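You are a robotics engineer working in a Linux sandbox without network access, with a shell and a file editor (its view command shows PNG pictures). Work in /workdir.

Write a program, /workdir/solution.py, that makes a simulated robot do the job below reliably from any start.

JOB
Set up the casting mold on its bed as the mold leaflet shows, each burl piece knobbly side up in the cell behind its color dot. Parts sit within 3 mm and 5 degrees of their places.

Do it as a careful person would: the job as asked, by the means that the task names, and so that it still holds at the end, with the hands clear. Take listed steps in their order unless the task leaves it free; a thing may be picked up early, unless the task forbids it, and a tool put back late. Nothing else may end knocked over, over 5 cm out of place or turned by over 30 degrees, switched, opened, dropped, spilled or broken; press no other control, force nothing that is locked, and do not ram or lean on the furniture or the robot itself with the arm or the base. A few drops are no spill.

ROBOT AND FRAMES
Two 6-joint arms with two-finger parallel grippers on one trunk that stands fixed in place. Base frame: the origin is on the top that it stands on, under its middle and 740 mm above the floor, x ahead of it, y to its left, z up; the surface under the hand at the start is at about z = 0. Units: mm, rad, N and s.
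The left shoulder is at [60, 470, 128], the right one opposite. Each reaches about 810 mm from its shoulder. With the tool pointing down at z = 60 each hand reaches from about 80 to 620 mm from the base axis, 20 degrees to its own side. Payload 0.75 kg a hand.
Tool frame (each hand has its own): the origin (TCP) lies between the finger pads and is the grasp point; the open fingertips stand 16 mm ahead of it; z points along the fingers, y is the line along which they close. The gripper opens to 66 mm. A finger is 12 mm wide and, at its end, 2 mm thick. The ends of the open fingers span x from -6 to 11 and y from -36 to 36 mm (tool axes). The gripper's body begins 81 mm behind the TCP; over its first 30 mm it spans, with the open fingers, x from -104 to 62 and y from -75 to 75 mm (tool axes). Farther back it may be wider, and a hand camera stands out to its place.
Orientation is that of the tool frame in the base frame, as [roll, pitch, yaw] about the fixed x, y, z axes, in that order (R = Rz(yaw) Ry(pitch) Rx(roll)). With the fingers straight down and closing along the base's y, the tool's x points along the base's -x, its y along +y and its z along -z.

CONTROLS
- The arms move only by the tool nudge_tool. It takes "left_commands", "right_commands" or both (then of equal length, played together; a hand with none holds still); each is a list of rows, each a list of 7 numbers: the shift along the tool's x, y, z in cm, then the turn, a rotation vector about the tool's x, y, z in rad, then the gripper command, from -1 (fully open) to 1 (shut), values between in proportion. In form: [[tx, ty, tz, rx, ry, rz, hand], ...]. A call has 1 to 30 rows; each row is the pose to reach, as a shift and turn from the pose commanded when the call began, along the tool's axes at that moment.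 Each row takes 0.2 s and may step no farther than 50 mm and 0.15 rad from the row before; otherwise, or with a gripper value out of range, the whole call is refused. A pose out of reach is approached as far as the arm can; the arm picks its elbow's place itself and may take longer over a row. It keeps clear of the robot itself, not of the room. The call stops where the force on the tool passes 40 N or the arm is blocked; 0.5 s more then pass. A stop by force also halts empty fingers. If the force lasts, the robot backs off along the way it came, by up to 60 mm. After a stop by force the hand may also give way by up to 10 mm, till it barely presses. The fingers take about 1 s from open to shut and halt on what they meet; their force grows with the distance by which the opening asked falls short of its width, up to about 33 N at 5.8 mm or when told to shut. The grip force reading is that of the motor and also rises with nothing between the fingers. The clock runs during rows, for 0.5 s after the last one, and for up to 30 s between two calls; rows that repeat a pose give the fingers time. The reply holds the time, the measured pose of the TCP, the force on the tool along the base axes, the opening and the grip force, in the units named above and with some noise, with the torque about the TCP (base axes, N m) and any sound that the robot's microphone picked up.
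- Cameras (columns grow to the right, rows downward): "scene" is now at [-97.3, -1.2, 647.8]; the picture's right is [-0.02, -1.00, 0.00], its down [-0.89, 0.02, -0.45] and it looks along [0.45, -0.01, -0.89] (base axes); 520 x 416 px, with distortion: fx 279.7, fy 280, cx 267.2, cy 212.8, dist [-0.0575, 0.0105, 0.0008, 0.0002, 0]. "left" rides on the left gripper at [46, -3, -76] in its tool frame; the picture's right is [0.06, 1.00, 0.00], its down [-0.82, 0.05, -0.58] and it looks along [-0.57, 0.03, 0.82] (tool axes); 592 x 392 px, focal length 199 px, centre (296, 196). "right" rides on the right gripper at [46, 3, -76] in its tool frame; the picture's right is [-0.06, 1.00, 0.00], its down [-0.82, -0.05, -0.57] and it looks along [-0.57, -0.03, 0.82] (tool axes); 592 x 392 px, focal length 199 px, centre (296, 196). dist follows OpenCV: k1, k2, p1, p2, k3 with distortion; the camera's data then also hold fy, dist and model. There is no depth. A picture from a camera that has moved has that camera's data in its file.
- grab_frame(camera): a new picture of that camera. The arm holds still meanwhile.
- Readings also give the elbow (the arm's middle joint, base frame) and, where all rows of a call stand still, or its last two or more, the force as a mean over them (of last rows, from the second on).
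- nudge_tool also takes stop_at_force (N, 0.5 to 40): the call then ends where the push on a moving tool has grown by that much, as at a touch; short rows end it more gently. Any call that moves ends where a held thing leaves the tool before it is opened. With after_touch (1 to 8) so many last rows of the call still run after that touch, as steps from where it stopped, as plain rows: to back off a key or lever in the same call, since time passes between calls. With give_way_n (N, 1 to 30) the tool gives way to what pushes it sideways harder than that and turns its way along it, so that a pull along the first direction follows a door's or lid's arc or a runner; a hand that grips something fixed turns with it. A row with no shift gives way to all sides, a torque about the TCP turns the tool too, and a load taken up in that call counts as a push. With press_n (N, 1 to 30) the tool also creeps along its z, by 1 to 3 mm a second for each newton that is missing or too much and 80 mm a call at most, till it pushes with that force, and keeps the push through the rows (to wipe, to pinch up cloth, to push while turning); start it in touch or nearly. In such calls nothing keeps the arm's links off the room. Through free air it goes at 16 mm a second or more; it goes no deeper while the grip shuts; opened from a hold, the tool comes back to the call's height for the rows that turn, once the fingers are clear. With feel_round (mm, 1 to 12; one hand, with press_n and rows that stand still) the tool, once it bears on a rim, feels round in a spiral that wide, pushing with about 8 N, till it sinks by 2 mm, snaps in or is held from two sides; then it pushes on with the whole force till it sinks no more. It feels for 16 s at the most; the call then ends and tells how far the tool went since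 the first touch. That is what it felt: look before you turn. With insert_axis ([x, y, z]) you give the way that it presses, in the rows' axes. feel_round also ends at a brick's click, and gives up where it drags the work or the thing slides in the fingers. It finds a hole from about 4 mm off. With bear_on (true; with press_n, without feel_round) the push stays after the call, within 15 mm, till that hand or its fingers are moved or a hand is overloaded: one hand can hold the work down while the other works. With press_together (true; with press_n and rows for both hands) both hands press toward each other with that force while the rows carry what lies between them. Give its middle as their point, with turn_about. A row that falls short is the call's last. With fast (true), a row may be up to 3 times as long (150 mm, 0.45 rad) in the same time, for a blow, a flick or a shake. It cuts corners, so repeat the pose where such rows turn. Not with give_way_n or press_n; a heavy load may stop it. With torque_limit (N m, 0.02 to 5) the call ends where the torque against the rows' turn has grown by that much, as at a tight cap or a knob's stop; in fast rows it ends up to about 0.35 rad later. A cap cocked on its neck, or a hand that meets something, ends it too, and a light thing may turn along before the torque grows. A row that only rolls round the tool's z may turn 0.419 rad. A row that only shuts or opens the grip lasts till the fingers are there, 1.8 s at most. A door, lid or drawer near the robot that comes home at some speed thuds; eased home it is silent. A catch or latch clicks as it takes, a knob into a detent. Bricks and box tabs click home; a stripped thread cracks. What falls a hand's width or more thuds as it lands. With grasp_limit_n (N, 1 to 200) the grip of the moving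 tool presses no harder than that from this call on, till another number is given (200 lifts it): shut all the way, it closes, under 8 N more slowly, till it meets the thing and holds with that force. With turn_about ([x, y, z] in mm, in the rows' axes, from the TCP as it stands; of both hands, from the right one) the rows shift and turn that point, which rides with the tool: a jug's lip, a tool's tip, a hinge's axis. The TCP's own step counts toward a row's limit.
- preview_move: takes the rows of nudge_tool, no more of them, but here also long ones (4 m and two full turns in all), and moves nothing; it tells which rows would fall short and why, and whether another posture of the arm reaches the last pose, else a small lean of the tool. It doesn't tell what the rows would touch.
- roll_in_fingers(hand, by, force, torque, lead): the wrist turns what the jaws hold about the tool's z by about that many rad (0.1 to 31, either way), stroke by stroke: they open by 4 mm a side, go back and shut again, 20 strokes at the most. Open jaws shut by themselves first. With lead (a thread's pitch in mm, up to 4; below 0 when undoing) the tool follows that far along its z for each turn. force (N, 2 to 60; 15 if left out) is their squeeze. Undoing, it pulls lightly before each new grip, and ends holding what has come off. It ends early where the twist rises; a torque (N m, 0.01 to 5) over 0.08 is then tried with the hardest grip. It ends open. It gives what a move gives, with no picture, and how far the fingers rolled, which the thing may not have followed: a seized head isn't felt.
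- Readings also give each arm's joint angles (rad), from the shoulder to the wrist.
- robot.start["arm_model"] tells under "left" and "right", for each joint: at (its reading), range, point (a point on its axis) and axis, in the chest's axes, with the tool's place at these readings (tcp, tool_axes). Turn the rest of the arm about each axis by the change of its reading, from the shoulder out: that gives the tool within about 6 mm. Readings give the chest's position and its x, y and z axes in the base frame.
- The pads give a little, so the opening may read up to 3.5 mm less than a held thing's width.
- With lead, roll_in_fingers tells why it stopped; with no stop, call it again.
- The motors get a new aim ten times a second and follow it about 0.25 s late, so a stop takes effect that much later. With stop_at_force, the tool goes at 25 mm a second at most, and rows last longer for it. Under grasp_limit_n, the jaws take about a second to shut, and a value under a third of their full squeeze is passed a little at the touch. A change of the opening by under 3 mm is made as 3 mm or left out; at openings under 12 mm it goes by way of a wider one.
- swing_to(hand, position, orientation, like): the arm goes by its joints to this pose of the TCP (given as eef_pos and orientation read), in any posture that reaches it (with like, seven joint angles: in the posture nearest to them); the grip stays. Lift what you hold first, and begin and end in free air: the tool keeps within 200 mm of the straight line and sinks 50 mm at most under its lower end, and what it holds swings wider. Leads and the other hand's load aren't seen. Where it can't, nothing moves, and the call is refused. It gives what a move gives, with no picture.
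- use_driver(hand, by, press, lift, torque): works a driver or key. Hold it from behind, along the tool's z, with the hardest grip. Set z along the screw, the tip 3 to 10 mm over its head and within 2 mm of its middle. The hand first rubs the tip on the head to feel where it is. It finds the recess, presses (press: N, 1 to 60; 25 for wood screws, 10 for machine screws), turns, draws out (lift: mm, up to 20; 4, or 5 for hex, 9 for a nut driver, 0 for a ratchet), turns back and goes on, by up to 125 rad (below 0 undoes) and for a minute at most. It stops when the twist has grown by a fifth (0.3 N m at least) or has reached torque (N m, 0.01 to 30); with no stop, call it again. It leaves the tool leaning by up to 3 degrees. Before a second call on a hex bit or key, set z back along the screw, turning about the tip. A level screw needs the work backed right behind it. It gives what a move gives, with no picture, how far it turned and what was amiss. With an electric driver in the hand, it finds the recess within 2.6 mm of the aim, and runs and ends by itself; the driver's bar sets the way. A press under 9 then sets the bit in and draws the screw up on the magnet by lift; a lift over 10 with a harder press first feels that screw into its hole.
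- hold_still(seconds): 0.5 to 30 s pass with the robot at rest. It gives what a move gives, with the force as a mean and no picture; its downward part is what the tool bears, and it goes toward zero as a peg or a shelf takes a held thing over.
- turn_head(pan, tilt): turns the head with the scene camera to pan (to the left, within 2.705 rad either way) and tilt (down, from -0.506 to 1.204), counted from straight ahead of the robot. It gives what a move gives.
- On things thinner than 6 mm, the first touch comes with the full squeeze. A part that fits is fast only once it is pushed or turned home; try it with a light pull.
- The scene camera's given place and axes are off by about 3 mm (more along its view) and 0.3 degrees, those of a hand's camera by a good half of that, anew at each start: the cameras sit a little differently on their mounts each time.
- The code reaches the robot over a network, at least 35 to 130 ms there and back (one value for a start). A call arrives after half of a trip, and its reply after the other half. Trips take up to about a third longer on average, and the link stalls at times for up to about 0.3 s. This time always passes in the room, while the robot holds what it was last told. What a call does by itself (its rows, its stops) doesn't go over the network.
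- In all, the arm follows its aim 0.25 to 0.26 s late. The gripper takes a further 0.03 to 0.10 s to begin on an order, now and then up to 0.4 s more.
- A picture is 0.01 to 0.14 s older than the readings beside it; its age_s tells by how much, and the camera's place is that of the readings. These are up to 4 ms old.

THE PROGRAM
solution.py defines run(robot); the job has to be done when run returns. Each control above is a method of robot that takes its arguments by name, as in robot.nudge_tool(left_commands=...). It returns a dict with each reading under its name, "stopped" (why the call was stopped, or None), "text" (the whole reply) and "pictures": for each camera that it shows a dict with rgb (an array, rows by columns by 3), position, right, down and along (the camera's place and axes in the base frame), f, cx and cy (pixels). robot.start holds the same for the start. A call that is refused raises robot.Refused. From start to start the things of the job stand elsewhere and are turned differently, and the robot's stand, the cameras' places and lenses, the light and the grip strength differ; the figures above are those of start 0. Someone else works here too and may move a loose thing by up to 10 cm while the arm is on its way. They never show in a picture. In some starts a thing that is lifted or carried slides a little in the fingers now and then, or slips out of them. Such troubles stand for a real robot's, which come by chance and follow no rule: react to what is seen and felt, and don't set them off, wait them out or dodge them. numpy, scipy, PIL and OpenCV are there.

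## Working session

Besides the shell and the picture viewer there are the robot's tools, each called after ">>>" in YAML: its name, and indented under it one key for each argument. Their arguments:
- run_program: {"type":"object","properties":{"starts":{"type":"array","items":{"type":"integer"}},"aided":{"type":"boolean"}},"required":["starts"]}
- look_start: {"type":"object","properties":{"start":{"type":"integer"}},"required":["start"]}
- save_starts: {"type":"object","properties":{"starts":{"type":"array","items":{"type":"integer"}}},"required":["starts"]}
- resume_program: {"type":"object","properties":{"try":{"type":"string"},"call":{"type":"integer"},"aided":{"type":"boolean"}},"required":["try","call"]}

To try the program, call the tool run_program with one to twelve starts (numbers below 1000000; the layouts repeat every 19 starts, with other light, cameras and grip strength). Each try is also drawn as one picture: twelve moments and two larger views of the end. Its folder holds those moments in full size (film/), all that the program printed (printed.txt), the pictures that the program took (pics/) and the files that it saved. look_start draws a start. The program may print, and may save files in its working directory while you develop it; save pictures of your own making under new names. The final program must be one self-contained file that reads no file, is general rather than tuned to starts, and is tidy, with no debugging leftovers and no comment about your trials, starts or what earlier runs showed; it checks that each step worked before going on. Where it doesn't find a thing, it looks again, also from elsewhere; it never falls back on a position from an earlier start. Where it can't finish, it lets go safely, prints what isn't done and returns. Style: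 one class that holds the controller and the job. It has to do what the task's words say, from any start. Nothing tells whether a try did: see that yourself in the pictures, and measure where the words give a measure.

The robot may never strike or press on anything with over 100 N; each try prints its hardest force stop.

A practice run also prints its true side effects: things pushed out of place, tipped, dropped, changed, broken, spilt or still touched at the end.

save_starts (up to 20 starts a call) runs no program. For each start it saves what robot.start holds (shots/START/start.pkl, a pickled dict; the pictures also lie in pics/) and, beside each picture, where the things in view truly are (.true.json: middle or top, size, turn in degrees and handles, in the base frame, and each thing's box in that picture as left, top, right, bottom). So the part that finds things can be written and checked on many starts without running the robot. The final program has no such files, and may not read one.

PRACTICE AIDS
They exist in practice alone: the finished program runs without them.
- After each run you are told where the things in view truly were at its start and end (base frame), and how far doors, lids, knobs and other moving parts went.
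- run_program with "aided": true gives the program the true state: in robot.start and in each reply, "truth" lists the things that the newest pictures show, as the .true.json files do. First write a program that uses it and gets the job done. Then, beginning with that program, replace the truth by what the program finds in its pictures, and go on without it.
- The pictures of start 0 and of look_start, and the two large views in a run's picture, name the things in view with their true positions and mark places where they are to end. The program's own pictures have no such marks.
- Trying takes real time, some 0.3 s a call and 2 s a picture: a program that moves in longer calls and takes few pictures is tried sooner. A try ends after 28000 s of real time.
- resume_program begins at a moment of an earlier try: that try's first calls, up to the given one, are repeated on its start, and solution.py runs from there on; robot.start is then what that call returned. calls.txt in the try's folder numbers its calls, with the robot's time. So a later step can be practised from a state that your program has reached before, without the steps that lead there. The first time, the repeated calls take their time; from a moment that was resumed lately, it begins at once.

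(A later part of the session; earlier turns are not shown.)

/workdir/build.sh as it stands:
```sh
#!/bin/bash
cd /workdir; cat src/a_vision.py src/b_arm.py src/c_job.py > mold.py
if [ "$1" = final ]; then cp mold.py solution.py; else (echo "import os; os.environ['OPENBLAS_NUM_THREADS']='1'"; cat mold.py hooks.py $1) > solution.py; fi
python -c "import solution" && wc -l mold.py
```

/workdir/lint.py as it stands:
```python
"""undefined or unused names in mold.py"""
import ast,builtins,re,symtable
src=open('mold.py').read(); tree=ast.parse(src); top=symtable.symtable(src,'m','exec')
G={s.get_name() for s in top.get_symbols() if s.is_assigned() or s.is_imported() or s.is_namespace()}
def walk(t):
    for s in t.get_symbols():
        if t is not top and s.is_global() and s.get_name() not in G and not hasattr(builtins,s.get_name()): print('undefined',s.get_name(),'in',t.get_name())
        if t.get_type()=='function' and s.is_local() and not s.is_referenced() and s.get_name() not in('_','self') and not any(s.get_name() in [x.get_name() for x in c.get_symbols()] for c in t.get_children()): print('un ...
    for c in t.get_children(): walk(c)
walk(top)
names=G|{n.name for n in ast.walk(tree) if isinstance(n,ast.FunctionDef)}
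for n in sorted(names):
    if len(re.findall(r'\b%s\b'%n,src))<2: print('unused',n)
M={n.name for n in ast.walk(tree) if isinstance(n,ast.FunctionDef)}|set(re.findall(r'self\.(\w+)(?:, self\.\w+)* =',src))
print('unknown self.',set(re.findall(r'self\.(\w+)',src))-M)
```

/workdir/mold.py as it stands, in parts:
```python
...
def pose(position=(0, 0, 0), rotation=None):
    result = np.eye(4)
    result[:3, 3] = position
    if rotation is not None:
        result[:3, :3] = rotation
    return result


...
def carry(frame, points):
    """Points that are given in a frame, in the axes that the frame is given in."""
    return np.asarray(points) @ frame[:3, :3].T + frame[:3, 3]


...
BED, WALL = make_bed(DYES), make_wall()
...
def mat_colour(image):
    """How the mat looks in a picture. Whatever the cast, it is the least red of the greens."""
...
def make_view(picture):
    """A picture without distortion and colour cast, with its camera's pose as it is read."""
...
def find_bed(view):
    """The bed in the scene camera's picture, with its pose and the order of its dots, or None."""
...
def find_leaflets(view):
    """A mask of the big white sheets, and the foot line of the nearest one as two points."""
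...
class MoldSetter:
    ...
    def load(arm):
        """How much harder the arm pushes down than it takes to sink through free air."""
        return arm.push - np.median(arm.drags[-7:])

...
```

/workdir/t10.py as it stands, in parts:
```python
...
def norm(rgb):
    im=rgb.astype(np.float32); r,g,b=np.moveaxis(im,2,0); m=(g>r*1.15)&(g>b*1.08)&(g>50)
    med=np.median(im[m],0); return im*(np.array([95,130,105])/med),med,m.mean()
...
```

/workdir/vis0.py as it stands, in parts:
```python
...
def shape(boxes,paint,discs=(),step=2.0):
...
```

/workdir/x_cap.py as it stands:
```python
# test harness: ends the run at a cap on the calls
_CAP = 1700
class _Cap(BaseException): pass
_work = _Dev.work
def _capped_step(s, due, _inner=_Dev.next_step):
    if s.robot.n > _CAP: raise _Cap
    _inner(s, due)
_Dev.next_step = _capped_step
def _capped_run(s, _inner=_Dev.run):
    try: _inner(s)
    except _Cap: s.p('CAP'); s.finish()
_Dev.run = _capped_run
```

```bash
cd /workdir && sed -n 900,1290p src/c_job.py
```

```text
            if before - arm.tool[2, 3] > .6 * stride:
                arm.drags.append(arm.push)
        return False

    def settle(self, arm, force):
        """Lower the held part the last bit, till it bears on something with this force."""
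        for _ in range(14):
            if self.load(arm) < force:
                self.creep(arm, (0, 0, -1, 0, 0, 0))

    def aim(self, seat, goal):
        """Where a part has to go, given where the walls stand in their grooves."""
        if seat.shape is WALL:
            return goal @ shift(y=-.5)
        walls = [wall.part.pose for wall in self.seats[:2]]
        x = carry(inverse(self.bed.pose), goal[:3, 3])[0]
        near, far = carry(walls[0], (x, 0, 44)), carry(walls[1], (-x, 0, 44))
        across = carry(inverse(goal), far)[:2] - carry(inverse(goal), near)[:2]
        middle = np.r_[(near + far)[:2] / 2, goal[2, 3]]
        return pose(middle, goal[:3, :3]) @ turn(z=np.arctan(across[1] / across[0]))

    def measure_walls(self, view):
        for seat in filled(self.seats[:2]):
            prior = spread((.3, .3, .15, .004, .001, .002), seat.pose)
            fit = self.fit_part(view, seat.part, seat.part.pose, prior)
            if fit.matched > 40 and fit.share > .5:
                seat.part.pose = fit.pose

    def splay(self, view):
        """By how much the tops of the two walls are pushed apart."""
        total = 0
        for seat in filled(self.seats[:2]):
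            priors = [spread((.3, .3, .15, tilt, .001, .002), seat.pose) for tilt in (.004, .06)]
            fit = self.fit_twice(view, seat.part, seat.part.pose, priors, pivot=seat.pose[:3, 3])
            total -= carry(inverse(seat.part.pose) @ fit.pose, (0, 0, WALL_HEIGHT))[1]
        return total

    def sight(self, arm):
        """Measure the held part and the walls in one picture. True if the held part is seen."""
        view = self.look(arm)
        self.measure_walls(view)
        return self.measure_held(arm, view)

    def tap_along(self, arm, edge, rim, slide, beyond):
        """Tap a leaning part along the rim that it bears on, till it is in line or sinks.

        Friction holds it while it bears, and also while it is pushed against a side. So it is
        moved between taps, and along each axis only as far as needed. A shallow seat's depth
        is no proof of having sunk while the part is well out of line.
        """
        def error():
            return offset(np.eye(4), inverse(rim) @ arm.tool @ edge)

        def in_base(twist):
            return np.kron(np.eye(2), rim[:3, :3]) @ twist
        first, asked = error()[:2], np.zeros(2)
        for _ in range(14):
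            self.settle(arm, TOUCH)
            way = error()
            spare = asked - (first - way[:2])
            due = (way[:2] * slide + beyond > .2) & (spare * slide < 5)
            sunk = way[2] > 3 and (arm.held.shape is DIVIDER or (way[:2] * slide < 1.2).all())
            if sunk or not (due * slide).any():
                break
            step = np.where(slide, due * slide, .6 * way[:2] * (np.abs(spare) < 3))
            asked += step
            self.creep(arm, (0, 0, self.load(arm) / 3 + 2, 0, 0, 0),
                       in_base(np.r_[step, 0, 0, 0, .6 * way[5]]), np.zeros(6),
                       (0, 0, -2, 0, 0, 0), pivot=rim[:3, 3])
        self.creep(arm, in_base(np.r_[np.clip(spare, -1.5, 1.5) - spare, 0, 0, 0, 0]))

    def feel_in(self, arm, seat, nominal, beyond, aside):
        """Lean the held part so that a lower edge dips into its seat; line it up and right it."""
        leg = YOKE_LEG if seat.shape is YOKE else 0
        slide = min(slides_at(seat, nominal), key=lambda slide: np.linalg.norm(
            wrist_of(arm.shoulder, nominal @ leaning(seat.shape, slide) @ inverse(arm.hold))))

        def edge():
            return arm.hold @ shift(z=leg)

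        def rim():
            return raised(self.aim(seat, nominal), seat.depth + leg) @ shift(aside * (not slide[0]))

        def entry():
            return rim() @ shift(*-1.8 * slide) @ leaning(seat.shape, slide)
        self.travel(arm, raised(entry(), leg + 30) @ inverse(edge()))
        self.sight(arm)
        self.reach(arm, raised(entry(), leg + 22) @ inverse(edge()), within=2.5)
        self.descend(arm, edge(), entry(), leg + 12)
        if not self.sight(arm) or not self.descend(arm, edge(), entry(), 1.5, stride=1.5):
            return False
        self.tap_along(arm, edge(), rim(), slide, beyond)
        for share in (.6, .3, 0, 0):
            self.steer(arm, edge(), rim() @ shift(*.3 * slide) @ leaning(seat.shape, share * slide),
                       np.clip((PRESS - self.load(arm)) / 3, 0, 1.8))
        if offset(rim(), arm.tool @ edge())[2] < 3.5:
            self.settle(arm, PRESS)
        return offset(rim(), arm.tool @ edge())[2] > 3

    def bring_home(self, arm, seat, nominal):
        """Lower a part that has entered its seat. A divider beside its slots splays the walls."""
        if seat.shape is DIVIDER:
            self.descend(arm, arm.hold, self.aim(seat, nominal), seat.depth - 13, stride=3)
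            if self.splay(self.look(arm)) > MOST_SPLAY:
                return False
        for _ in range(3):
            goal = self.aim(seat, nominal)
            self.descend(arm, arm.hold, goal, 2, stride=3)
            self.settle(arm, 2 * TOUCH)
            if offset(arm.held.pose, goal)[2] < HOME[seat.shape.kind]:
                return True
            self.creep(arm, (0, 0, self.load(arm) / 3 + 1, 0, 0, 0))
            self.sight(arm)
        return False

    def insert(self, arm, seat, nominal):
        """Bring the held part into its seat, varying the aim a little from try to try."""
        for aim in ((0, 0), (.4, 0), (0, .9), (0, -.9), (.8, 0), (-.3, 0), (.4, 1.5), (.4, -1.5)):
            if self.feel_in(arm, seat, nominal, *aim) and self.bring_home(arm, seat, nominal):
                return self.let_go(arm, 7 if seat.shape is YOKE else 14)
            self.withdraw(arm, nominal[2, 3] + seat.depth + 4 + YOKE_LEG * (seat.shape is YOKE))
            self.go(arm, raised(arm.tool, 30), stride=8)
        raise Trouble(f'the {seat.name} does not go in')

    def withdraw(self, arm, height):
        """Draw the held part straight up till its foot is at this height, without side pressure."""
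        track = arm.held.pose
        for _ in range(25):
            if arm.held.pose[2, 3] < height:
                self.steer(arm, arm.hold, track, -3)

    def lay_in(self, arm, seat, nominal):
        """Lower a burl piece into its cell as far as the fingers fit beside it, and let it sink."""
        self.travel(arm, raised(nominal, seat.depth + 22) @ inverse(arm.hold))
        self.sight(arm)
        goal = self.aim(seat, nominal)
        self.reach(arm, raised(goal, seat.depth + 14) @ inverse(arm.hold), within=2.5)
        self.descend(arm, arm.hold, goal, seat.depth + 7)
        self.sight(arm)
        self.hover_at(arm, goal, max(seat.depth - CELL_REACH - tip_height(inverse(arm.hold)), 0))
        if offset(arm.held.pose, goal)[2] > seat.depth - 15:
            raise Trouble(f'the {seat.name} does not go in')
        self.let_go(arm, CELL_OPENING)

    def hover_at(self, arm, goal, height):
        """Lower the held part to about this height, stopping where it is right over its goal."""
        for spare in (2.4, 1.2, 0):
            self.descend(arm, arm.hold, goal, height + spare, stride=1.8)
            if np.hypot(*offset(arm.held.pose, goal)[:2]) < .7:
                return

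    def centre(self, arm, part, seat):
        """Measure a burl piece in its cell from above, and set it anew till it is in the middle."""
        for tries_left in reversed(range(5)):
            view = self.look_from(arm, self.overhead(arm, seat), 8)
            level = spread((1, 1, .01, 1e-4, 1e-4, 1e-4))
            bed = align(view, [self.bed], self.bodies(), seat.pose[:3, 3], level)
            goal = pose(bed.twist[:3]) @ place_in(seat, part)
            part.pose = self.fit_part(view, part, goal, spread((2, 2, .1, .002, .002, .04))).pose
            along, across, *_, yaw = offset(inverse(goal) @ part.pose, np.eye(4))
            seat.miss = np.hypot(along, across)
            if seat.miss < CENTRED and abs(yaw) < .06 or abs(along) > 4 or not tries_left:
                return
            arm = self.reset_burl(part, seat, goal @ shift(.7 * along, across), goal)

    def reset_burl(self, part, seat, between, goal):
        """Lower the fingers beside a burl piece, and move it by its top. Gives the arm."""
        grasps = self.grasps(part.shape, UPRIGHT, shared=False)
        costs = self.put_costs(part, grasps, raised(goal, 12)) + [grasp.cost for grasp in grasps]
        plan = self.cheapest([(costs, part, seat, goal)], grasps)
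        arm, tool = plan.arm, between @ plan.grasp.tool
        tool = raised(tool, goal[2, 3] + seat.depth - CELL_REACH - tip_height(tool))
        self.look_from(arm, raised(tool, 30), 2.5)
        self.set_gap(arm, plan.grasp.width + CELL_OPENING)
        self.descend(arm, np.eye(4), tool, 0)
        if offset(arm.tool, tool)[2] < 2:
            self.grip(arm, part, part.pose, plan.grasp)
            self.go(arm, raised(arm.tool, 8), stride=4)
            self.hover_at(arm, goal, 0)
        self.let_go(arm, CELL_OPENING * bool(arm.held))
        return arm

    def overhead(self, arm, seat):
        """A pose from which the hand's camera looks straight down into a seat."""
        def cost(tool):
            turning = np.linalg.norm(offset(tool, arm.tool)[3:])
            return self.effort(arm, tool, FULL_GAP, None) + 2 * turning
        camera = pose(CAMERA_MOUNT[arm.name][:3, 3])
        return min((raised(seat.pose, 165) @ turn(z=yaw) @ turn(y=.17) @ DOWN @ inverse(camera)
                    for yaw in np.arange(8) * PI / 4), key=cost)

    def stand_down(self, arm, spot):
        """Set the held part on the table."""
        self.travel(arm, raised(spot, 30) @ inverse(arm.hold))
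        self.measure_held(arm, self.look(arm))
        self.reach(arm, raised(spot, 15) @ inverse(arm.hold), within=2.5)
        self.descend(arm, arm.hold, spot, 3, stride=3)
        self.settle(arm, TOUCH)
        part = arm.held
        self.let_go(arm, 14)
        part.pose = pose(part.pose[:3, 3] * (1, 1, 0) + (0, 0, spot[2, 3]), spot[:3, :3])

    def is_askew(self, view, part, seat):
        """Whether the picture shows a divider beside its slots, or a part's end on the rim."""
        if part.shape.kind in ('divider', 'burl'):
            return part.shape is DIVIDER and self.splay(view) > MOST_SPLAY
        goal = place_in(seat, part)
        pitch = seat.depth / (WALL.size[0] if part.shape is WALL else 2 * WALL_Y)
        prior = spread((.7, .6, .2, .005, .002, .7 / part.shape.size[0]), goal)
        propped = [raised(goal, seat.depth / 2) @ about_middle(part.shape, turn(y=side * pitch))
                   for side in (1, -1)]
        level, *rivals = (self.fit_part(view, part, each, prior).share for each in [goal] + propped)
        return max(rivals) > max(level + .04, .55)

    def is_seated(self, view, part, seat):
        """Whether the picture shows the part in this seat. One that is new there gets its pose."""
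        goal = place_in(seat, part)
        burl = part.shape.kind == 'burl'
        sigmas = ([(2, 2, .1, .002, .002, .04), (3, 3, 4, .1, .1, .04)] if burl else
                  [(.7, .7, .2, .005, .003, .01), (1.5, 1.5, 3, .03, .02, .02)])
        priors = [spread(each, goal) for each in sigmas]
        fit = self.fit_twice(view, part, goal, priors, lowest=goal[2, 3] - 1.5)
        error = offset(fit.pose, goal)
        if burl:
            others = [body for body in self.bodies() if body is not part]
            placed = (hue_share(view, Record(shape=part.shape, pose=fit.pose), others) > .6
                      and error[2] < 8 and tilt_of(fit.pose) < .3)
        else:
            placed = np.linalg.norm(error[:3]) < 3 and np.linalg.norm(error[3:]) < .07
        seated = placed and fit.share > .55 and fit.matched > 12
        if seated and not part.seat:
            part.pose = fit.pose
        return seated

    # -------------------------------------------------------------- the job, step by step

    def missing(self):
        return [part for part in self.parts if part.pose is None]

    def confirm(self, arm, part, seat):
        """Look at a part from one or two places, and count it as seated if it is."""
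        burl, spots = part.shape.kind == 'burl', [self.beside(arm, arm.tool), arm.tool]
        for spot in reversed(spots) if burl else spots:
            view = self.look_from(arm, spot, 8)
            if self.is_askew(view, part, seat):
                break
            if self.is_seated(view, part, seat):
                if burl:
                    self.centre(arm, part, seat)
                seat.part, part.seat = part, seat
                return True
        return False

    def advance(self, parts, seats):
        """Look at the handiest of these parts, and move it on unless it is in a seat already."""
        plan = self.plan(parts, seats)
        arm, part = self.inspect(plan), plan.part
        seat = self.seat_near(part)
        if not (seat and self.confirm(arm, part, seat)):
            self.move(part, seats)

    def move(self, part, seats):
        """Bring a part into one of these seats, or a step nearer to that; without seats, aside."""
        plan = self.plan([part], seats)
        failures = sum(np.linalg.norm(place - middle_of(part)) < 12 for place in self.failed_picks)
        if failures > 1 or not np.isfinite(plan.cost):
            self.failed_picks = []
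            if self.on_bed(part.shape, part.pose) and self.take_apart() or self.shove(part):
                return
        if not np.isfinite(plan.cost):
            self.lose(part, f'there is no way to move the {part.shape.kind}')
        arm, seat = plan.arm, plan.seat
        self.failed_picks.append(middle_of(part))
        grasp = self.take(arm, part, plan.grasp)
        self.failed_picks.pop()
        if seat:
            (self.lay_in if part.shape.kind == 'burl' else self.insert)(arm, seat, plan.goal)
            if not self.confirm(arm, part, seat):
                raise Trouble(f'the {seat.name} is not in its seat')
        elif plan.goal is not None:
            self.stand_down(arm, plan.goal)
        elif grasp.shared:
            self.put_aside(self.hand_over(arm))
        else:
            self.put_aside(arm)
            self.survey()

    def take_apart(self):
        """Put aside the last seated part that the fingers can get at. False if there is none."""
        for seat in filled(self.seats)[::-1]:
            part = seat.part
            if np.isfinite(self.plan([part], []).cost):
                seat.part = part.seat = None
                self.move(part, [])
                return True
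        return False

    def next_step(self, due):
        """Fill this seat or a like one, once no part is lost or astray on the bed, or in early."""
        loose = [part for part in self.parts if part.seat is None and part.pose is not None]
        strays = [part for part in loose if self.on_bed(part.shape, part.pose)]
        wanted = [part for part in loose if part.shape is due.shape]
        early = any(STAGES.index(seat.shape.kind) > STAGES.index(due.shape.kind)
                    for seat in filled(self.seats))
        self.spilt &= bool(self.missing())
        if strays:
            self.advance(strays, [])
        elif self.spilt or not wanted:
            self.search()
        elif not (early and self.take_apart()):
            self.advance(wanted, [seat for seat in self.seats
                                  if seat.shape is due.shape and not seat.part])

    def check_mold(self):
        """Look the mold over. A part that no view shows in its seat counts as missing."""
        doubtful = filled(self.seats)
        for spot, arm in product(((-20, 50, 125, 0, 0), (10, 0, 125, -60, 10)), self.arms):
            if doubtful:
                view = self.look_from(arm, self.viewpoint(arm, *spot), 15)
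                doubtful = [seat for seat in doubtful if not self.is_seated(view, seat.part, seat)]
        for seat in doubtful:
            seat.part.pose = seat.part.seat = seat.part = None
        if doubtful:
            raise Trouble('out of place: ' + ', '.join(seat.name for seat in doubtful))

    def free_hands(self):
        """Draw empty hands away from whatever they are at, and set down what is still held."""
        for arm in self.arms:
            if self.bed and distances([arm.tool[:3, 3] * (1, 1, 0)], self.bed)[0] < 50:
                self.spilt = True
            if arm.held and arm.gap < arm.width - 4:
                arm.held.pose = arm.held = None
            if not arm.held and not arm.parked:
                self.back_off(arm, min(max(arm.gap + 4, 20), FULL_GAP))
        for arm in self.arms:
            if arm.held:
                self.withdraw(arm, GROOVE_FLOOR + WALL_HEIGHT)
                self.put_aside(arm)

    def work(self):
        """Take stock, and do what is left of the job in the leaflet's order."""
        if self.troubles:
            self.free_hands()
        self.survey()
        for arm in self.arms[::-1]:
            if not arm.learnt:
                self.learn_arm(arm)
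        self.check_mold()
        for _ in range(4 * len(self.seats)):
            empty = [seat for seat in self.seats if seat.part is None]
            if not empty:
                return self.check_mold()
            self.next_step(empty[0])
        raise Trouble('the job does not get on')

    def run(self):
        while self.troubles < PATIENCE:
            try:
                self.work()
                break
            except SETBACKS as trouble:
                print('Trouble:', trouble)
                self.troubles += 1
        self.finish()

    def finish(self):
        """Let go safely, take the hands away and tell what is not done."""
        steps = [self.free_hands] * 2 if self.troubles == PATIENCE else []
        steps += [partial(*call) for call in product((self.set_down_here, self.park), self.arms)]
        for step in steps:
            try:
                step()
            except SETBACKS as trouble:
                print('Trouble:', trouble)
        missing = [seat.name for seat in self.seats if seat.part is None or seat.miss > TOLERANCE]
        if missing or not self.seats:
            print('Not done:', ', '.join(missing) or 'the whole mold')
        else:
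            print('The mold is set up.')


def run(robot):
    MoldSetter(robot).run()
```

```bash
cd /workdir && ./build.sh x_cap.py && cat > t66.py <<'EOF'
import os; os.environ['OPENBLAS_NUM_THREADS']='1'
import pickle, json, glob, numpy as np
import mold as M
start, pics = pickle.load(open('tmp/s118.pkl','rb'))
for p in pics:
    v = M.make_view(p)
    b = M.find_bed(v)
    print('118', None if b is None else (b.pose[:3,3].round(1), [d[3] for d in b.shape.dots]), len(M.find_leaflets(v)[1]))
bad=0;n=0
for d in sorted(glob.glob('shots/2??')):
    s = pickle.load(open(d+'/start.pkl','rb'))
    t = json.load(open(d+'/pics/000_scene.true.json'))['things']
    bed = [x for x in t if 'bed' in x['name']]
    v = M.make_view(s['pictures']['scene'])
    b = M.find_bed(v)
    n+=1
    if b is None:
        bad+=1; print(d, 'no bed', np.round(M.mat_colour(s['pictures']['scene']['rgb'].astype(np.float32))))
    elif bed:
        e = np.linalg.norm(M.carry(b.pose, M.BED.middle)[:2]-np.array(bed[0]['centre'][:2]))
        if e>8: print(d,'err',round(e,1))
print(bad,n)
EOF
timeout 550 python t66.py; python lint.py | head
```

```text
1921 mold.py
118 (array([262.2,   1.6,   0. ]), ['blue', 'orange', 'purple']) 1
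118 (array([262.4,   2.3,   0. ]), ['blue', 'orange', 'purple']) 2
118 (array([261.4,   1.1,   0. ]), ['blue', 'orange', 'purple']) 1
0 99
unused local .0 in genexpr
unused local .0 in genexpr
unused local .0 in genexpr
unused local .0 in genexpr
unused local dots in find_bed
unused local shown in find_bed
unused local gap in hand_points
unused local width in hand_points
unused local thickness in hand_points
unused local start in play
```

>>> run_program:
  starts: [118,124,125,126,127,128,129,130,131,132,133,134]

```text
start 118: the program ran to its end; ended at 1498 s after 891 calls; force stops 0; side effects: none; picture: runs/053_start118/film.png
truly, at the start (base frame, mm): slotted side wall middle [257.0, 218.0, 23.0], turned -79.0 degrees; red clamp yoke middle [487.0, 367.0, 20.0], turned -46.0 degrees; slotted side wall middle [139.0, 72.0, 23.0], turned -109.0 degrees; red clamp yoke middle [384.0, 81.0, 20.0], turned 159.0 degrees; white mold divider middle [102.0, -56.0, 25.0], turned -87.0 degrees; white mold divider middle [105.0, -100.0, 25.0], turned -87.0 degrees; white mold divider middle [107.0, -144.0, 25.0], turned -87.0 degrees; white mold divider middle [110.0, -188.0, 25.0], turned -87.0 degrees; blue burl piece middle [402.0, -266.0, 17.0], turned -87.0 degrees; orange burl piece middle [210.0, -369.0, 17.0], turned 146.0 degrees; purple burl piece middle [360.0, -114.0, 17.0], turned 143.0 degrees; mold leaflet middle [523.0, 66.0, 133.0], turned -90.0 degrees; divider holder middle [106.0, -122.0, 8.0], turned -87.0 degrees
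truly, at the end (base frame, mm): slotted side wall middle [219.0, 1.0, 31.0], turned -90.0 degrees; red clamp yoke middle [260.0, 74.0, 47.0], turned 90.0 degrees; slotted side wall middle [301.0, 1.0, 31.0], turned 90.0 degrees; red clamp yoke middle [259.0, -73.0, 47.0], turned 90.0 degrees; white mold divider middle [259.0, 57.0, 34.0], turned 90.0 degrees; white mold divider middle [259.0, 19.0, 34.0], turned 90.0 degrees; white mold divider middle [259.0, -19.0, 34.0], turned -90.0 degrees; white mold divider middle [260.0, -56.0, 34.0], turned 90.0 degrees; blue burl piece middle [260.0, 36.0, 31.0], turned 89.0 degrees; orange burl piece middle [261.0, 1.0, 31.0], turned 88.0 degrees; purple burl piece middle [260.0, -36.0, 31.0], turned 90.0 degrees; white oil strainer middle [253.0, 490.0, 21.0], turned -90.0 degrees; red exhaust valve middle [253.0, 535.0, 17.0], turned -90.0 degrees; small steel washer middle [195.0, 555.0, 21.0], turned -90.0 degrees; short green vane middle [253.0, 580.0, 20.0], turned 0.0 degrees; pump parts board middle [225.0, 595.0, 12.0], turned -90.0 degrees
The mold is set up.
cpu 37 calls 891

start 124: the program ran to its end; ended at 1595 s after 970 calls; force stops 0; side effects: none; picture: runs/053_start124/film.png
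truly, at the start (base frame, mm): slotted side wall middle [138.0, 87.0, 23.0], turned -74.0 degrees; red clamp yoke middle [327.0, 167.0, 20.0], turned 52.0 degrees; slotted side wall middle [220.0, 199.0, 23.0], turned 101.0 degrees; red clamp yoke middle [192.0, -91.0, 20.0], turned -41.0 degrees; white mold divider middle [258.0, -237.0, 25.0], turned -127.0 degrees; white mold divider middle [231.0, -272.0, 25.0], turned -127.0 degrees; white mold divider middle [205.0, -307.0, 25.0], turned -127.0 degrees; white mold divider middle [178.0, -342.0, 25.0], turned -127.0 degrees; blue burl piece middle [346.0, -251.0, 17.0], turned -73.0 degrees; orange burl piece middle [526.0, -284.0, 17.0], turned 115.0 degrees; purple burl piece middle [420.0, -183.0, 17.0], turned -136.0 degrees; flat middle plate middle [414.0, 475.0, 15.0], turned -90.0 degrees; white oil strainer middle [303.0, 440.0, 21.0], turned -90.0 degrees; plate rest middle [410.0, 475.0, 6.0], turned -90.0 degrees; red exhaust valve middle [303.0, 485.0, 17.0], turned -90.0 degrees; short green vane middle [303.0, 530.0, 20.0], turned 0.0 degrees
truly, at the end (base frame, mm): slotted side wall middle [269.0, -51.0, 31.0], turned -90.0 degrees; red clamp yoke middle [310.0, 22.0, 47.0], turned 90.0 degrees; slotted side wall middle [351.0, -51.0, 31.0], turned 90.0 degrees; red clamp yoke middle [310.0, -123.0, 47.0], turned -90.0 degrees; white mold divider middle [310.0, -107.0, 34.0], turned 90.0 degrees; white mold divider middle [310.0, -69.0, 34.0], turned 90.0 degrees; white mold divider middle [310.0, -31.0, 34.0], turned -90.0 degrees; white mold divider middle [310.0, 6.0, 34.0], turned 90.0 degrees; blue burl piece middle [309.0, -12.0, 31.0], turned -92.0 degrees; orange burl piece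 middle [311.0, -51.0, 31.0], turned -92.0 degrees; purple burl piece middle [310.0, -89.0, 31.0], turned -90.0 degrees; small steel washer middle [245.0, 505.0, 21.0], turned -90.0 degrees; small steel washer middle [245.0, 565.0, 21.0], turned -90.0 degrees; red exhaust valve middle [303.0, 485.0, 17.0], turned -90.0 degrees; short green vane middle [303.0, 530.0, 20.0], turned 0.0 degrees; white oil strainer middle [303.0, 440.0, 21.0], turned -90.0 degrees
Trouble: the left arm stopped: stopped in row 5 (left hand): the held thing left the tool; the commanded pose is now the measured one
Trouble: the burl is not as it was seen
The mold is set up.
cpu 50 calls 970

start 125: the program ran to its end; ended at 1400 s after 880 calls; force stops 0; side effects: none; picture: runs/053_start125/film.png
truly, at the start (base frame, mm): slotted side wall middle [401.0, 259.0, 23.0], turned 36.0 degrees; red clamp yoke middle [376.0, -17.0, 20.0], turned 168.0 degrees; slotted side wall middle [153.0, 67.0, 23.0], turned -158.0 degrees; red clamp yoke middle [247.0, 175.0, 20.0], turned 92.0 degrees; white mold divider middle [132.0, -213.0, 25.0], turned -79.0 degrees; white mold divider middle [140.0, -256.0, 25.0], turned -79.0 degrees; white mold divider middle [148.0, -299.0, 25.0], turned -79.0 degrees; white mold divider middle [157.0, -342.0, 25.0], turned -79.0 degrees; blue burl piece middle [240.0, -321.0, 17.0], turned -92.0 degrees; orange burl piece middle [261.0, -418.0, 17.0], turned 143.0 degrees; purple burl piece middle [326.0, -249.0, 17.0], turned -77.0 degrees; flat middle plate middle [364.0, 425.0, 15.0], turned -90.0 degrees; plate rest middle [360.0, 425.0, 6.0], turned -90.0 degrees; black end cover middle [364.0, 575.0, 11.0], turned -87.0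 degrees; short green vane middle [253.0, 480.0, 20.0], turned 0.0 degrees; red exhaust valve middle [253.0, 435.0, 17.0], turned -90.0 degrees
truly, at the end (base frame, mm): slotted side wall middle [219.0, -99.0, 31.0], turned -90.0 degrees; red clamp yoke middle [261.0, -173.0, 47.0], turned -90.0 degrees; slotted side wall middle [301.0, -99.0, 31.0], turned 90.0 degrees; red clamp yoke middle [259.0, -27.0, 47.0], turned 90.0 degrees; white mold divider middle [260.0, -119.0, 34.0], turned -90.0 degrees; white mold divider middle [260.0, -81.0, 34.0], turned 90.0 degrees; white mold divider middle [260.0, -43.0, 34.0], turned 90.0 degrees; white mold divider middle [261.0, -156.0, 34.0], turned -90.0 degrees; blue burl piece middle [259.0, -64.0, 31.0], turned 90.0 degrees; orange burl piece middle [261.0, -101.0, 31.0], turned 91.0 degrees; purple burl piece middle [259.0, -138.0, 31.0], turned -88.0 degrees; short green vane middle [253.0, 480.0, 20.0], turned 0.0 degrees; short green vane middle [253.0, 520.0, 20.0], turned 0.0 degrees; small steel washer middle [195.0, 515.0, 21.0], turned -90.0 degrees; small steel washer middle [195.0, 455.0, 21.0], turned -90.0 degrees; tall brown vane middle [253.0, 560.0, 25.0], turned 0.0 degrees
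Trouble: the right arm stopped: stopped in row 1 (right hand): the held thing left the tool; the commanded pose is now the measured one
The mold is set up.
cpu 37 calls 880

start 126: the program ran to its end; ended at 1414 s after 897 calls; force stops 0; side effects: none; picture: runs/053_start126/film.png
truly, at the start (base frame, mm): slotted side wall middle [205.0, 103.0, 23.0], turned 2.0 degrees; red clamp yoke middle [443.0, 207.0, 20.0], turned -94.0 degrees; slotted side wall middle [246.0, 270.0, 23.0], turned 114.0 degrees; red clamp yoke middle [252.0, 153.0, 20.0], turned -89.0 degrees; white mold divider middle [147.0, -148.0, 25.0], turned -53.0 degrees; white mold divider middle [173.0, -183.0, 25.0], turned -53.0 degrees; white mold divider middle [200.0, -218.0, 25.0], turned -53.0 degrees; white mold divider middle [226.0, -253.0, 25.0], turned -53.0 degrees; blue burl piece middle [347.0, -321.0, 17.0], turned -73.0 degrees; orange burl piece middle [458.0, -408.0, 17.0], turned 52.0 degrees; purple burl piece middle [392.0, -189.0, 17.0], turned -87.0 degrees; divider holder middle [187.0, -201.0, 8.0], turned -53.0 degrees; mold leaflet middle [576.0, -67.0, 133.0], turned -79.0 degrees
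truly, at the end (base frame, mm): slotted side wall middle [351.0, -50.0, 31.0], turned 90.0 degrees; red clamp yoke middle [310.0, -123.0, 47.0], turned 90.0 degrees; slotted side wall middle [269.0, -50.0, 31.0], turned -90.0 degrees; red clamp yoke middle [310.0, 23.0, 47.0], turned -90.0 degrees; white mold divider middle [310.0, -69.0, 34.0], turned 90.0 degrees; white mold divider middle [310.0, -107.0, 34.0], turned -90.0 degrees; white mold divider middle [310.0, 7.0, 34.0], turned 90.0 degrees; white mold divider middle [310.0, -31.0, 34.0], turned -90.0 degrees; blue burl piece middle [309.0, -13.0, 31.0], turned -90.0 degrees; orange burl piece middle [310.0, -48.0, 31.0], turned -89.0 degrees; purple burl piece middle [310.0, -88.0, 31.0], turned 90.0 degrees; small steel washer middle [245.0, 505.0, 21.0], turned -90.0 degrees; small steel washer middle [245.0, 565.0, 21.0], turned -90.0 degrees; red exhaust valve middle [303.0, 485.0, 17.0], turned -90.0 degrees; short green vane middle [303.0, 530.0, 20.0], turned 0.0 degrees; white oil strainer middle [303.0, 440.0, 21.0], turned -90.0 degrees
The mold is set up.
cpu 41 calls 897

start 127: the program ran to its end; ended at 1582 s after 986 calls; force stops 0; side effects: none; picture: runs/053_start127/film.png
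truly, at the start (base frame, mm): slotted side wall middle [76.0, 167.0, 23.0], turned 113.0 degrees; red clamp yoke middle [486.0, 335.0, 20.0], turned -47.0 degrees; slotted side wall middle [287.0, 224.0, 23.0], turned -23.0 degrees; red clamp yoke middle [387.0, 104.0, 20.0], turned -18.0 degrees; white mold divider middle [92.0, -122.0, 25.0], turned -73.0 degrees; white mold divider middle [105.0, -164.0, 25.0], turned -73.0 degrees; white mold divider middle [118.0, -206.0, 25.0], turned -73.0 degrees; white mold divider middle [131.0, -248.0, 25.0], turned -73.0 degrees; blue burl piece middle [388.0, -176.0, 17.0], turned 152.0 degrees; orange burl piece middle [229.0, -305.0, 17.0], turned -21.0 degrees; purple burl piece middle [246.0, -152.0, 17.0], turned -97.0 degrees; mold leaflet middle [555.0, 48.0, 133.0], turned -89.0 degrees; divider holder middle [111.0, -185.0, 8.0], turned -73.0 degrees
truly, at the end (base frame, mm): slotted side wall middle [219.0, 51.0, 31.0], turned -90.0 degrees; red clamp yoke middle [261.0, -22.0, 47.0], turned 90.0 degrees; slotted side wall middle [301.0, 51.0, 31.0], turned 90.0 degrees; red clamp yoke middle [260.0, 124.0, 47.0], turned -90.0 degrees; white mold divider middle [260.0, -6.0, 34.0], turned -90.0 degrees; white mold divider middle [261.0, 31.0, 34.0], turned -90.0 degrees; white mold divider middle [261.0, 69.0, 34.0], turned 90.0 degrees; white mold divider middle [261.0, 107.0, 34.0], turned 90.0 degrees; blue burl piece middle [260.0, 89.0, 31.0], turned 89.0 degrees; orange burl piece middle [260.0, 51.0, 31.0], turned -90.0 degrees; purple burl piece middle [259.0, 12.0, 31.0], turned 92.0 degrees; white oil strainer middle [253.0, 540.0, 21.0], turned -90.0 degrees; red exhaust valve middle [253.0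, 585.0, 17.0], turned -90.0 degrees; small steel washer middle [195.0, 605.0, 21.0], turned -90.0 degrees; short green vane middle [253.0, 630.0, 20.0], turned 0.0 degrees; flat middle plate middle [364.0, 575.0, 15.0], turned -90.0 degrees
Trouble: the right arm stopped: stopped in row 4 (right hand): the held thing left the tool; the commanded pose is now the measured one
The mold is set up.
cpu 50 calls 986

start 128: the program ran to its end; ended at 2009 s after 1253 calls; force stops 1, the hardest at 40 N; side effects: none; picture: runs/053_start128/film.png
truly, at the start (base frame, mm): slotted side wall middle [110.0, 29.0, 23.0], turned 104.0 degrees; red clamp yoke middle [261.0, 238.0, 20.0], turned -74.0 degrees; slotted side wall middle [420.0, 277.0, 23.0], turned -14.0 degrees; red clamp yoke middle [58.0, 201.0, 20.0], turned 2.0 degrees; white mold divider middle [183.0, -236.0, 25.0], turned -73.0 degrees; white mold divider middle [196.0, -278.0, 25.0], turned -73.0 degrees; white mold divider middle [209.0, -320.0, 25.0], turned -73.0 degrees; white mold divider middle [222.0, -362.0, 25.0], turned -73.0 degrees; blue burl piece middle [327.0, -248.0, 17.0], turned 92.0 degrees; orange burl piece middle [309.0, -348.0, 17.0], turned -54.0 degrees; purple burl piece middle [303.0, -192.0, 17.0], turned 94.0 degrees; mold leaflet middle [508.0, -134.0, 133.0], turned -80.0 degrees; divider holder middle [203.0, -299.0, 8.0], turned -73.0 degrees
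truly, at the end (base frame, mm): slotted side wall middle [301.0, -49.0, 31.0], turned 90.0 degrees; red clamp yoke middle [260.0, 24.0, 47.0], turned 90.0 degrees; slotted side wall middle [219.0, -49.0, 31.0], turned -90.0 degrees; red clamp yoke middle [261.0, -122.0, 47.0], turned 90.0 degrees; white mold divider middle [260.0, -68.0, 34.0], turned -90.0 degrees; white mold divider middle [260.0, -30.0, 34.0], turned 90.0 degrees; white mold divider middle [260.0, -106.0, 34.0], turned -90.0 degrees; white mold divider middle [260.0, 7.0, 34.0], turned 90.0 degrees; blue burl piece middle [258.0, -11.0, 31.0], turned 89.0 degrees; orange burl piece middle [260.0, -51.0, 31.0], turned -90.0 degrees; purple burl piece middle [258.0, -88.0, 31.0], turned 86.0 degrees; red exhaust valve middle [253.0, 485.0, 17.0], turned -90.0 degrees; short green vane middle [253.0, 530.0, 20.0], turned 0.0 degrees; small steel washer middle [195.0, 505.0, 21.0], turned -90.0 degrees; white oil strainer middle [253.0, 440.0, 21.0], turned -90.0 degrees; short green vane middle [253.0, 570.0, 20.0], turned 0.0 degrees
Trouble: the right arm stopped: stopped in row 2 (right hand): the force on the tool passed its limit at 40 N (the readings are from after the stop); the commanded pose is now the measured one
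Trouble: out of place: near wall
Trouble: the right arm stopped: stopped in row 7 (right hand): the held thing left the tool; the commanded pose is now the measured one
Trouble: the right arm stopped: stopped in row 7 (right hand): the held thing left the tool; the commanded pose is now the measured one
The mold is set up.
cpu 70 calls 1253

start 129: the program ran to its end; ended at 1483 s after 949 calls; force stops 0; side effects: none; picture: runs/053_start129/film.png
truly, at the start (base frame, mm): slotted side wall middle [258.0, 325.0, 23.0], turned 23.0 degrees; red clamp yoke middle [513.0, 320.0, 20.0], turned -105.0 degrees; slotted side wall middle [169.0, 32.0, 23.0], turned 119.0 degrees; red clamp yoke middle [410.0, 153.0, 20.0], turned 39.0 degrees; white mold divider middle [206.0, -104.0, 25.0], turned -96.0 degrees; white mold divider middle [202.0, -148.0, 25.0], turned -96.0 degrees; white mold divider middle [197.0, -192.0, 25.0], turned -96.0 degrees; white mold divider middle [192.0, -235.0, 25.0], turned -96.0 degrees; blue burl piece middle [301.0, -228.0, 17.0], turned -60.0 degrees; orange burl piece middle [285.0, -327.0, 17.0], turned -62.0 degrees; purple burl piece middle [414.0, -110.0, 17.0], turned -131.0 degrees; mold leaflet middle [584.0, -59.0, 133.0], turned -84.0 degrees; divider holder middle [199.0, -170.0, 8.0], turned -96.0 degrees
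truly, at the end (base frame, mm): slotted side wall middle [351.0, 51.0, 31.0], turned 90.0 degrees; red clamp yoke middle [310.0, 124.0, 47.0], turned -90.0 degrees; slotted side wall middle [269.0, 51.0, 31.0], turned -90.0 degrees; red clamp yoke middle [309.0, -22.0, 47.0], turned 90.0 degrees; white mold divider middle [310.0, 31.0, 34.0], turned -90.0 degrees; white mold divider middle [310.0, 107.0, 34.0], turned 90.0 degrees; white mold divider middle [310.0, 70.0, 34.0], turned 90.0 degrees; white mold divider middle [310.0, -7.0, 34.0], turned 90.0 degrees; blue burl piece middle [308.0, 89.0, 31.0], turned -87.0 degrees; orange burl piece middle [309.0, 51.0, 31.0], turned 90.0 degrees; purple burl piece middle [310.0, 11.0, 31.0], turned -90.0 degrees; white oil strainer middle [303.0, 540.0, 21.0], turned -90.0 degrees; small steel washer middle [245.0, 605.0, 21.0], turned -90.0 degrees; red exhaust valve middle [303.0, 585.0, 17.0], turned -90.0 degrees; short green vane middle [303.0, 630.0, 20.0], turned 0.0 degrees; small steel washer middle [245.0, 665.0, 21.0], turned -90.0 degrees
The mold is set up.
cpu 41 calls 949

start 130: the program ran to its end; ended at 1650 s after 969 calls; force stops 0; side effects: none; picture: runs/053_start130/film.png
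truly, at the start (base frame, mm): slotted side wall middle [294.0, 269.0, 23.0], turned -109.0 degrees; red clamp yoke middle [516.0, 322.0, 20.0], turned -50.0 degrees; slotted side wall middle [133.0, 171.0, 23.0], turned -93.0 degrees; red clamp yoke middle [389.0, 263.0, 20.0], turned 137.0 degrees; white mold divider middle [260.0, -137.0, 25.0], turned -109.0 degrees; white mold divider middle [246.0, -178.0, 25.0], turned -109.0 degrees; white mold divider middle [231.0, -220.0, 25.0], turned -109.0 degrees; white mold divider middle [216.0, -261.0, 25.0], turned -109.0 degrees; blue burl piece middle [350.0, -190.0, 17.0], turned -83.0 degrees; orange burl piece middle [350.0, -281.0, 17.0], turned -63.0 degrees; purple burl piece middle [347.0, -109.0, 17.0], turned -95.0 degrees; divider holder middle [238.0, -199.0, 8.0], turned -109.0 degrees; mold leaflet middle [580.0, 23.0, 133.0], turned -93.0 degrees
truly, at the end (base frame, mm): slotted side wall middle [351.0, 50.0, 31.0], turned 90.0 degrees; red clamp yoke middle [311.0, -23.0, 47.0], turned 90.0 degrees; slotted side wall middle [269.0, 51.0, 31.0], turned -90.0 degrees; red clamp yoke middle [311.0, 123.0, 47.0], turned -90.0 degrees; white mold divider middle [310.0, 69.0, 34.0], turned 90.0 degrees; white mold divider middle [310.0, 107.0, 34.0], turned 90.0 degrees; white mold divider middle [310.0, -6.0, 34.0], turned -90.0 degrees; white mold divider middle [310.0, 31.0, 34.0], turned 90.0 degrees; blue burl piece middle [310.0, 87.0, 31.0], turned 92.0 degrees; orange burl piece middle [310.0, 49.0, 31.0], turned 89.0 degrees; purple burl piece middle [311.0, 12.0, 31.0], turned -92.0 degrees; white oil strainer middle [303.0, 540.0, 21.0], turned -90.0 degrees; red exhaust valve middle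 [303.0, 585.0, 17.0], turned -90.0 degrees; short green vane middle [303.0, 630.0, 20.0], turned 0.0 degrees; pump parts board middle [275.0, 645.0, 12.0], turned -90.0 degrees; small steel washer middle [245.0, 665.0, 21.0], turned -90.0 degrees
The mold is set up.
cpu 41 calls 969

start 131: the program ran to its end; ended at 1568 s after 996 calls; force stops 0; side effects: none; picture: runs/053_start131/film.png
truly, at the start (base frame, mm): slotted side wall middle [288.0, 138.0, 23.0], turned 2.0 degrees; red clamp yoke middle [363.0, 232.0, 20.0], turned 29.0 degrees; slotted side wall middle [162.0, 22.0, 23.0], turned 38.0 degrees; red clamp yoke middle [423.0, 55.0, 20.0], turned 176.0 degrees; white mold divider middle [281.0, -289.0, 25.0], turned -110.0 degrees; white mold divider middle [266.0, -330.0, 25.0], turned -110.0 degrees; white mold divider middle [251.0, -371.0, 25.0], turned -110.0 degrees; white mold divider middle [236.0, -413.0, 25.0], turned -110.0 degrees; blue burl piece middle [417.0, -321.0, 17.0], turned 83.0 degrees; orange burl piece middle [470.0, -371.0, 17.0], turned -94.0 degrees; purple burl piece middle [449.0, -216.0, 17.0], turned -124.0 degrees; flat middle plate middle [414.0, 425.0, 15.0], turned -90.0 degrees; short green vane middle [303.0, 480.0, 20.0], turned 0.0 degrees; plate rest middle [410.0, 425.0, 6.0], turned -90.0 degrees; red exhaust valve middle [303.0, 435.0, 17.0], turned -90.0 degrees; short green vane middle [303.0, 520.0, 20.0], turned 0.0 degrees
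truly, at the end (base frame, mm): slotted side wall middle [351.0, -100.0, 31.0], turned 90.0 degrees; red clamp yoke middle [310.0, -27.0, 47.0], turned -91.0 degrees; slotted side wall middle [269.0, -99.0, 31.0], turned -90.0 degrees; red clamp yoke middle [310.0, -173.0, 47.0], turned 90.0 degrees; white mold divider middle [310.0, -119.0, 34.0], turned 89.0 degrees; white mold divider middle [310.0, -81.0, 34.0], turned -90.0 degrees; white mold divider middle [310.0, -157.0, 34.0], turned -91.0 degrees; white mold divider middle [310.0, -43.0, 34.0], turned 89.0 degrees; blue burl piece middle [310.0, -62.0, 31.0], turned -90.0 degrees; orange burl piece middle [310.0, -98.0, 31.0], turned -90.0 degrees; purple burl piece middle [310.0, -139.0, 31.0], turned 90.0 degrees; small steel washer middle [245.0, 515.0, 21.0], turned -90.0 degrees; small steel washer middle [245.0, 455.0, 21.0], turned -90.0 degrees; short green vane middle [303.0, 480.0, 20.0], turned 0.0 degrees; short green vane middle [303.0, 520.0, 20.0], turned 0.0 degrees; pump parts board middle [275.0, 495.0, 12.0], turned -90.0 degrees
Trouble: the right arm stopped: stopped in row 7 (right hand): the held thing left the tool; the commanded pose is now the measured one
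Trouble: the burl is not where it was seen
The mold is set up.
cpu 47 calls 996

start 132: the program ran to its end; ended at 1628 s after 966 calls; force stops 0; side effects: none; picture: runs/053_start132/film.png
truly, at the start (base frame, mm): slotted side wall middle [62.0, 205.0, 23.0], turned 105.0 degrees; red clamp yoke middle [299.0, 423.0, 20.0], turned 95.0 degrees; slotted side wall middle [322.0, 328.0, 23.0], turned -9.0 degrees; red clamp yoke middle [195.0, 238.0, 20.0], turned 157.0 degrees; white mold divider middle [229.0, -145.0, 25.0], turned -103.0 degrees; white mold divider middle [219.0, -188.0, 25.0], turned -103.0 degrees; white mold divider middle [209.0, -231.0, 25.0], turned -103.0 degrees; white mold divider middle [200.0, -273.0, 25.0], turned -103.0 degrees; blue burl piece middle [362.0, -204.0, 17.0], turned 9.0 degrees; orange burl piece middle [359.0, -300.0, 17.0], turned 56.0 degrees; purple burl piece middle [314.0, -89.0, 17.0], turned -69.0 degrees; mold leaflet middle [510.0, -1.0, 133.0], turned -89.0 degrees; divider holder middle [214.0, -209.0, 8.0], turned -103.0 degrees
truly, at the end (base frame, mm): slotted side wall middle [219.0, 51.0, 31.0], turned -90.0 degrees; red clamp yoke middle [260.0, -23.0, 47.0], turned -91.0 degrees; slotted side wall middle [301.0, 50.0, 31.0], turned 90.0 degrees; red clamp yoke middle [260.0, 123.0, 47.0], turned -91.0 degrees; white mold divider middle [260.0, 69.0, 34.0], turned -90.0 degrees; white mold divider middle [260.0, 107.0, 34.0], turned 90.0 degrees; white mold divider middle [260.0, -7.0, 34.0], turned -91.0 degrees; white mold divider middle [260.0, 31.0, 34.0], turned 90.0 degrees; blue burl piece middle [259.0, 89.0, 31.0], turned 91.0 degrees; orange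 burl piece middle [260.0, 50.0, 31.0], turned 90.0 degrees; purple burl piece middle [260.0, 14.0, 31.0], turned -89.0 degrees; white oil strainer middle [253.0, 540.0, 21.0], turned -90.0 degrees; red exhaust valve middle [253.0, 585.0, 17.0], turned -90.0 degrees; small steel washer middle [195.0, 605.0, 21.0], turned -90.0 degrees; short green vane middle [253.0, 630.0, 20.0], turned 0.0 degrees; flat middle plate middle [364.0, 575.0, 15.0], turned -90.0 degrees
The mold is set up.
cpu 43 calls 966

start 133: the program ran to its end; ended at 1655 s after 982 calls; force stops 0; side effects: none; picture: runs/053_start133/film.png
truly, at the start (base frame, mm): slotted side wall middle [106.0, 113.0, 23.0], turned -127.0 degrees; red clamp yoke middle [501.0, 302.0, 20.0], turned 134.0 degrees; slotted side wall middle [214.0, 269.0, 23.0], turned -102.0 degrees; red clamp yoke middle [349.0, 245.0, 20.0], turned -125.0 degrees; white mold divider middle [179.0, -144.0, 25.0], turned -61.0 degrees; white mold divider middle [200.0, -183.0, 25.0], turned -61.0 degrees; white mold divider middle [221.0, -222.0, 25.0], turned -61.0 degrees; white mold divider middle [242.0, -260.0, 25.0], turned -61.0 degrees; blue burl piece middle [429.0, -136.0, 17.0], turned -101.0 degrees; orange burl piece middle [423.0, -270.0, 17.0], turned -146.0 degrees; purple burl piece middle [417.0, 51.0, 17.0], turned -141.0 degrees; divider holder middle [211.0, -202.0, 8.0], turned -61.0 degrees; mold leaflet middle [593.0, -26.0, 133.0], turned -90.0 degrees; white oil strainer middle [303.0, 540.0, 21.0], turned -90.0 degrees
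truly, at the end (base frame, mm): slotted side wall middle [269.0, 51.0, 31.0], turned -90.0 degrees; red clamp yoke middle [310.0, -22.0, 47.0], turned 90.0 degrees; slotted side wall middle [351.0, 51.0, 31.0], turned 90.0 degrees; red clamp yoke middle [310.0, 124.0, 47.0], turned -90.0 degrees; white mold divider middle [309.0, 31.0, 34.0], turned -90.0 degrees; white mold divider middle [309.0, 69.0, 34.0], turned 90.0 degrees; white mold divider middle [309.0, 107.0, 34.0], turned -90.0 degrees; white mold divider middle [309.0, -7.0, 34.0], turned 90.0 degrees; blue burl piece middle [311.0, 88.0, 31.0], turned 88.0 degrees; orange burl piece middle [312.0, 50.0, 31.0], turned -92.0 degrees; purple burl piece middle [308.0, 13.0, 31.0], turned -89.0 degrees; white oil strainer middle [303.0, 540.0, 21.0], turned -90.0 degrees; small steel washer middle [245.0, 605.0, 21.0], turned -90.0 degrees; red exhaust valve middle [303.0, 585.0, 17.0], turned -90.0 degrees; short green vane middle [303.0, 630.0, 20.0], turned 0.0 degrees; small steel washer middle [245.0, 665.0, 21.0], turned -90.0 degrees
Trouble: the burl is not where it was seen
The mold is set up.
cpu 47 calls 982

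start 134: the program ran to its end; ended at 1492 s after 956 calls; force stops 0; side effects: none; picture: runs/053_start134/film.png
truly, at the start (base frame, mm): slotted side wall middle [228.0, 264.0, 23.0], turned -44.0 degrees; red clamp yoke middle [539.0, 343.0, 20.0], turned 159.0 degrees; slotted side wall middle [360.0, 315.0, 23.0], turned 93.0 degrees; red clamp yoke middle [384.0, 149.0, 20.0], turned -156.0 degrees; white mold divider middle [117.0, -165.0, 25.0], turned -58.0 degrees; white mold divider middle [140.0, -203.0, 25.0], turned -58.0 degrees; white mold divider middle [164.0, -240.0, 25.0], turned -58.0 degrees; white mold divider middle [187.0, -277.0, 25.0], turned -58.0 degrees; blue burl piece middle [294.0, -294.0, 17.0], turned 34.0 degrees; orange burl piece middle [377.0, -269.0, 17.0], turned 174.0 degrees; purple burl piece middle [343.0, -177.0, 17.0], turned -148.0 degrees; divider holder middle [152.0, -221.0, 8.0], turned -58.0 degrees; mold leaflet middle [583.0, -41.0, 133.0], turned -87.0 degrees; white oil strainer middle [303.0, 490.0, 21.0], turned -90.0 degrees
truly, at the end (base frame, mm): slotted side wall middle [351.0, -1.0, 31.0], turned 90.0 degrees; red clamp yoke middle [310.0, -73.0, 47.0], turned 90.0 degrees; slotted side wall middle [269.0, -1.0, 31.0], turned -90.0 degrees; red clamp yoke middle [310.0, 72.0, 47.0], turned -90.0 degrees; white mold divider middle [310.0, -19.0, 34.0], turned 90.0 degrees; white mold divider middle [310.0, -57.0, 34.0], turned -90.0 degrees; white mold divider middle [310.0, 19.0, 34.0], turned 90.0 degrees; white mold divider middle [310.0, 57.0, 34.0], turned 90.0 degrees; blue burl piece middle [311.0, 39.0, 31.0], turned 89.0 degrees; orange burl piece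 middle [309.0, 0.0, 31.0], turned 92.0 degrees; purple burl piece middle [310.0, -37.0, 31.0], turned 90.0 degrees; white oil strainer middle [303.0, 490.0, 21.0], turned -90.0 degrees; red exhaust valve middle [303.0, 535.0, 17.0], turned -90.0 degrees; short green vane middle [303.0, 580.0, 20.0], turned 0.0 degrees; pump parts board middle [275.0, 595.0, 12.0], turned -90.0 degrees; short green vane middle [303.0, 620.0, 20.0], turned 0.0 degrees
The mold is set up.
cpu 44 calls 956
```

```bash
cd /workdir && ls runs | tail -14 && cat res.sh && ./res.sh 053 2>/dev/null | grep -A70 start128 | cut -c1-220 | head -90
```

```text
047_start122
047_start123
053_start118
053_start124
053_start125
053_start126
053_start127
053_start128
053_start129
053_start130
053_start131
053_start132
053_start133
053_start134
#!/bin/bash
# usage: res.sh NNN : compact course of each start of a batch
for d in runs/$1_start*; do echo -n "${d#runs/}: "; grep -E "FEEL|SEATED|CHECKED|RECOVER|SLID|^\[[0-9]+\] TEXT|RELAY|MEET|APART|SEARCH|SHOVE|RESET" $d/dbg.txt | awk '/FEEL/{printf "%s", ($NF=="True"?"+":"-")} /SEATED/{printf "%s%s%s ", substr($4,1,1),substr($5,1,1),(/True/?"":"!")} /CHECKED.*False/{printf "?"} /RECOVER/{printf "R%s] ",$1} /SLID/{printf "~"} /TEXT/{printf "T"} /RELAY/{printf "down "} /MEET/{printf "meet "} /APART$/{printf "apart "} /SEARCH /{printf "search "} /SHOVE /{printf "shove "} /RESET/{printf "reset "} END{print ""}'; done
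053_start128: +nw +fw TR[226] down ~????R[274] nw! nw! down ~TR[373] TR[406] shove +nw +d3 +d2 ~~+d4 +d1 bb ob reset pb reset +ly ~+ry 
053_start129: +nw +fw +d4 +d3 +d2 down +d1 down bb ob reset pb +ly +ry 
053_start130: +nw +fw +d4 +d3 +d2 down ~+d1 down bb ob reset pb +ly +ry 
053_start131: +nw +fw ~+d3 +d2 +d4 +d1 TR[526] ?down bb ob reset reset R[767] ?pb +ly ~+ry 
053_start132: +nw +fw +d4 +d3 +d2 down ~+d1 down ~bb ob reset pb +ly +ry 
053_start133: +nw +fw +d4 +d3 +d2 down +d1 R[561] down bb ob pb reset +ly +ry 
053_start134: +nw +fw +d4 +d3 +d2 +d1 bb ob pb reset reset +ly down +ry 
```

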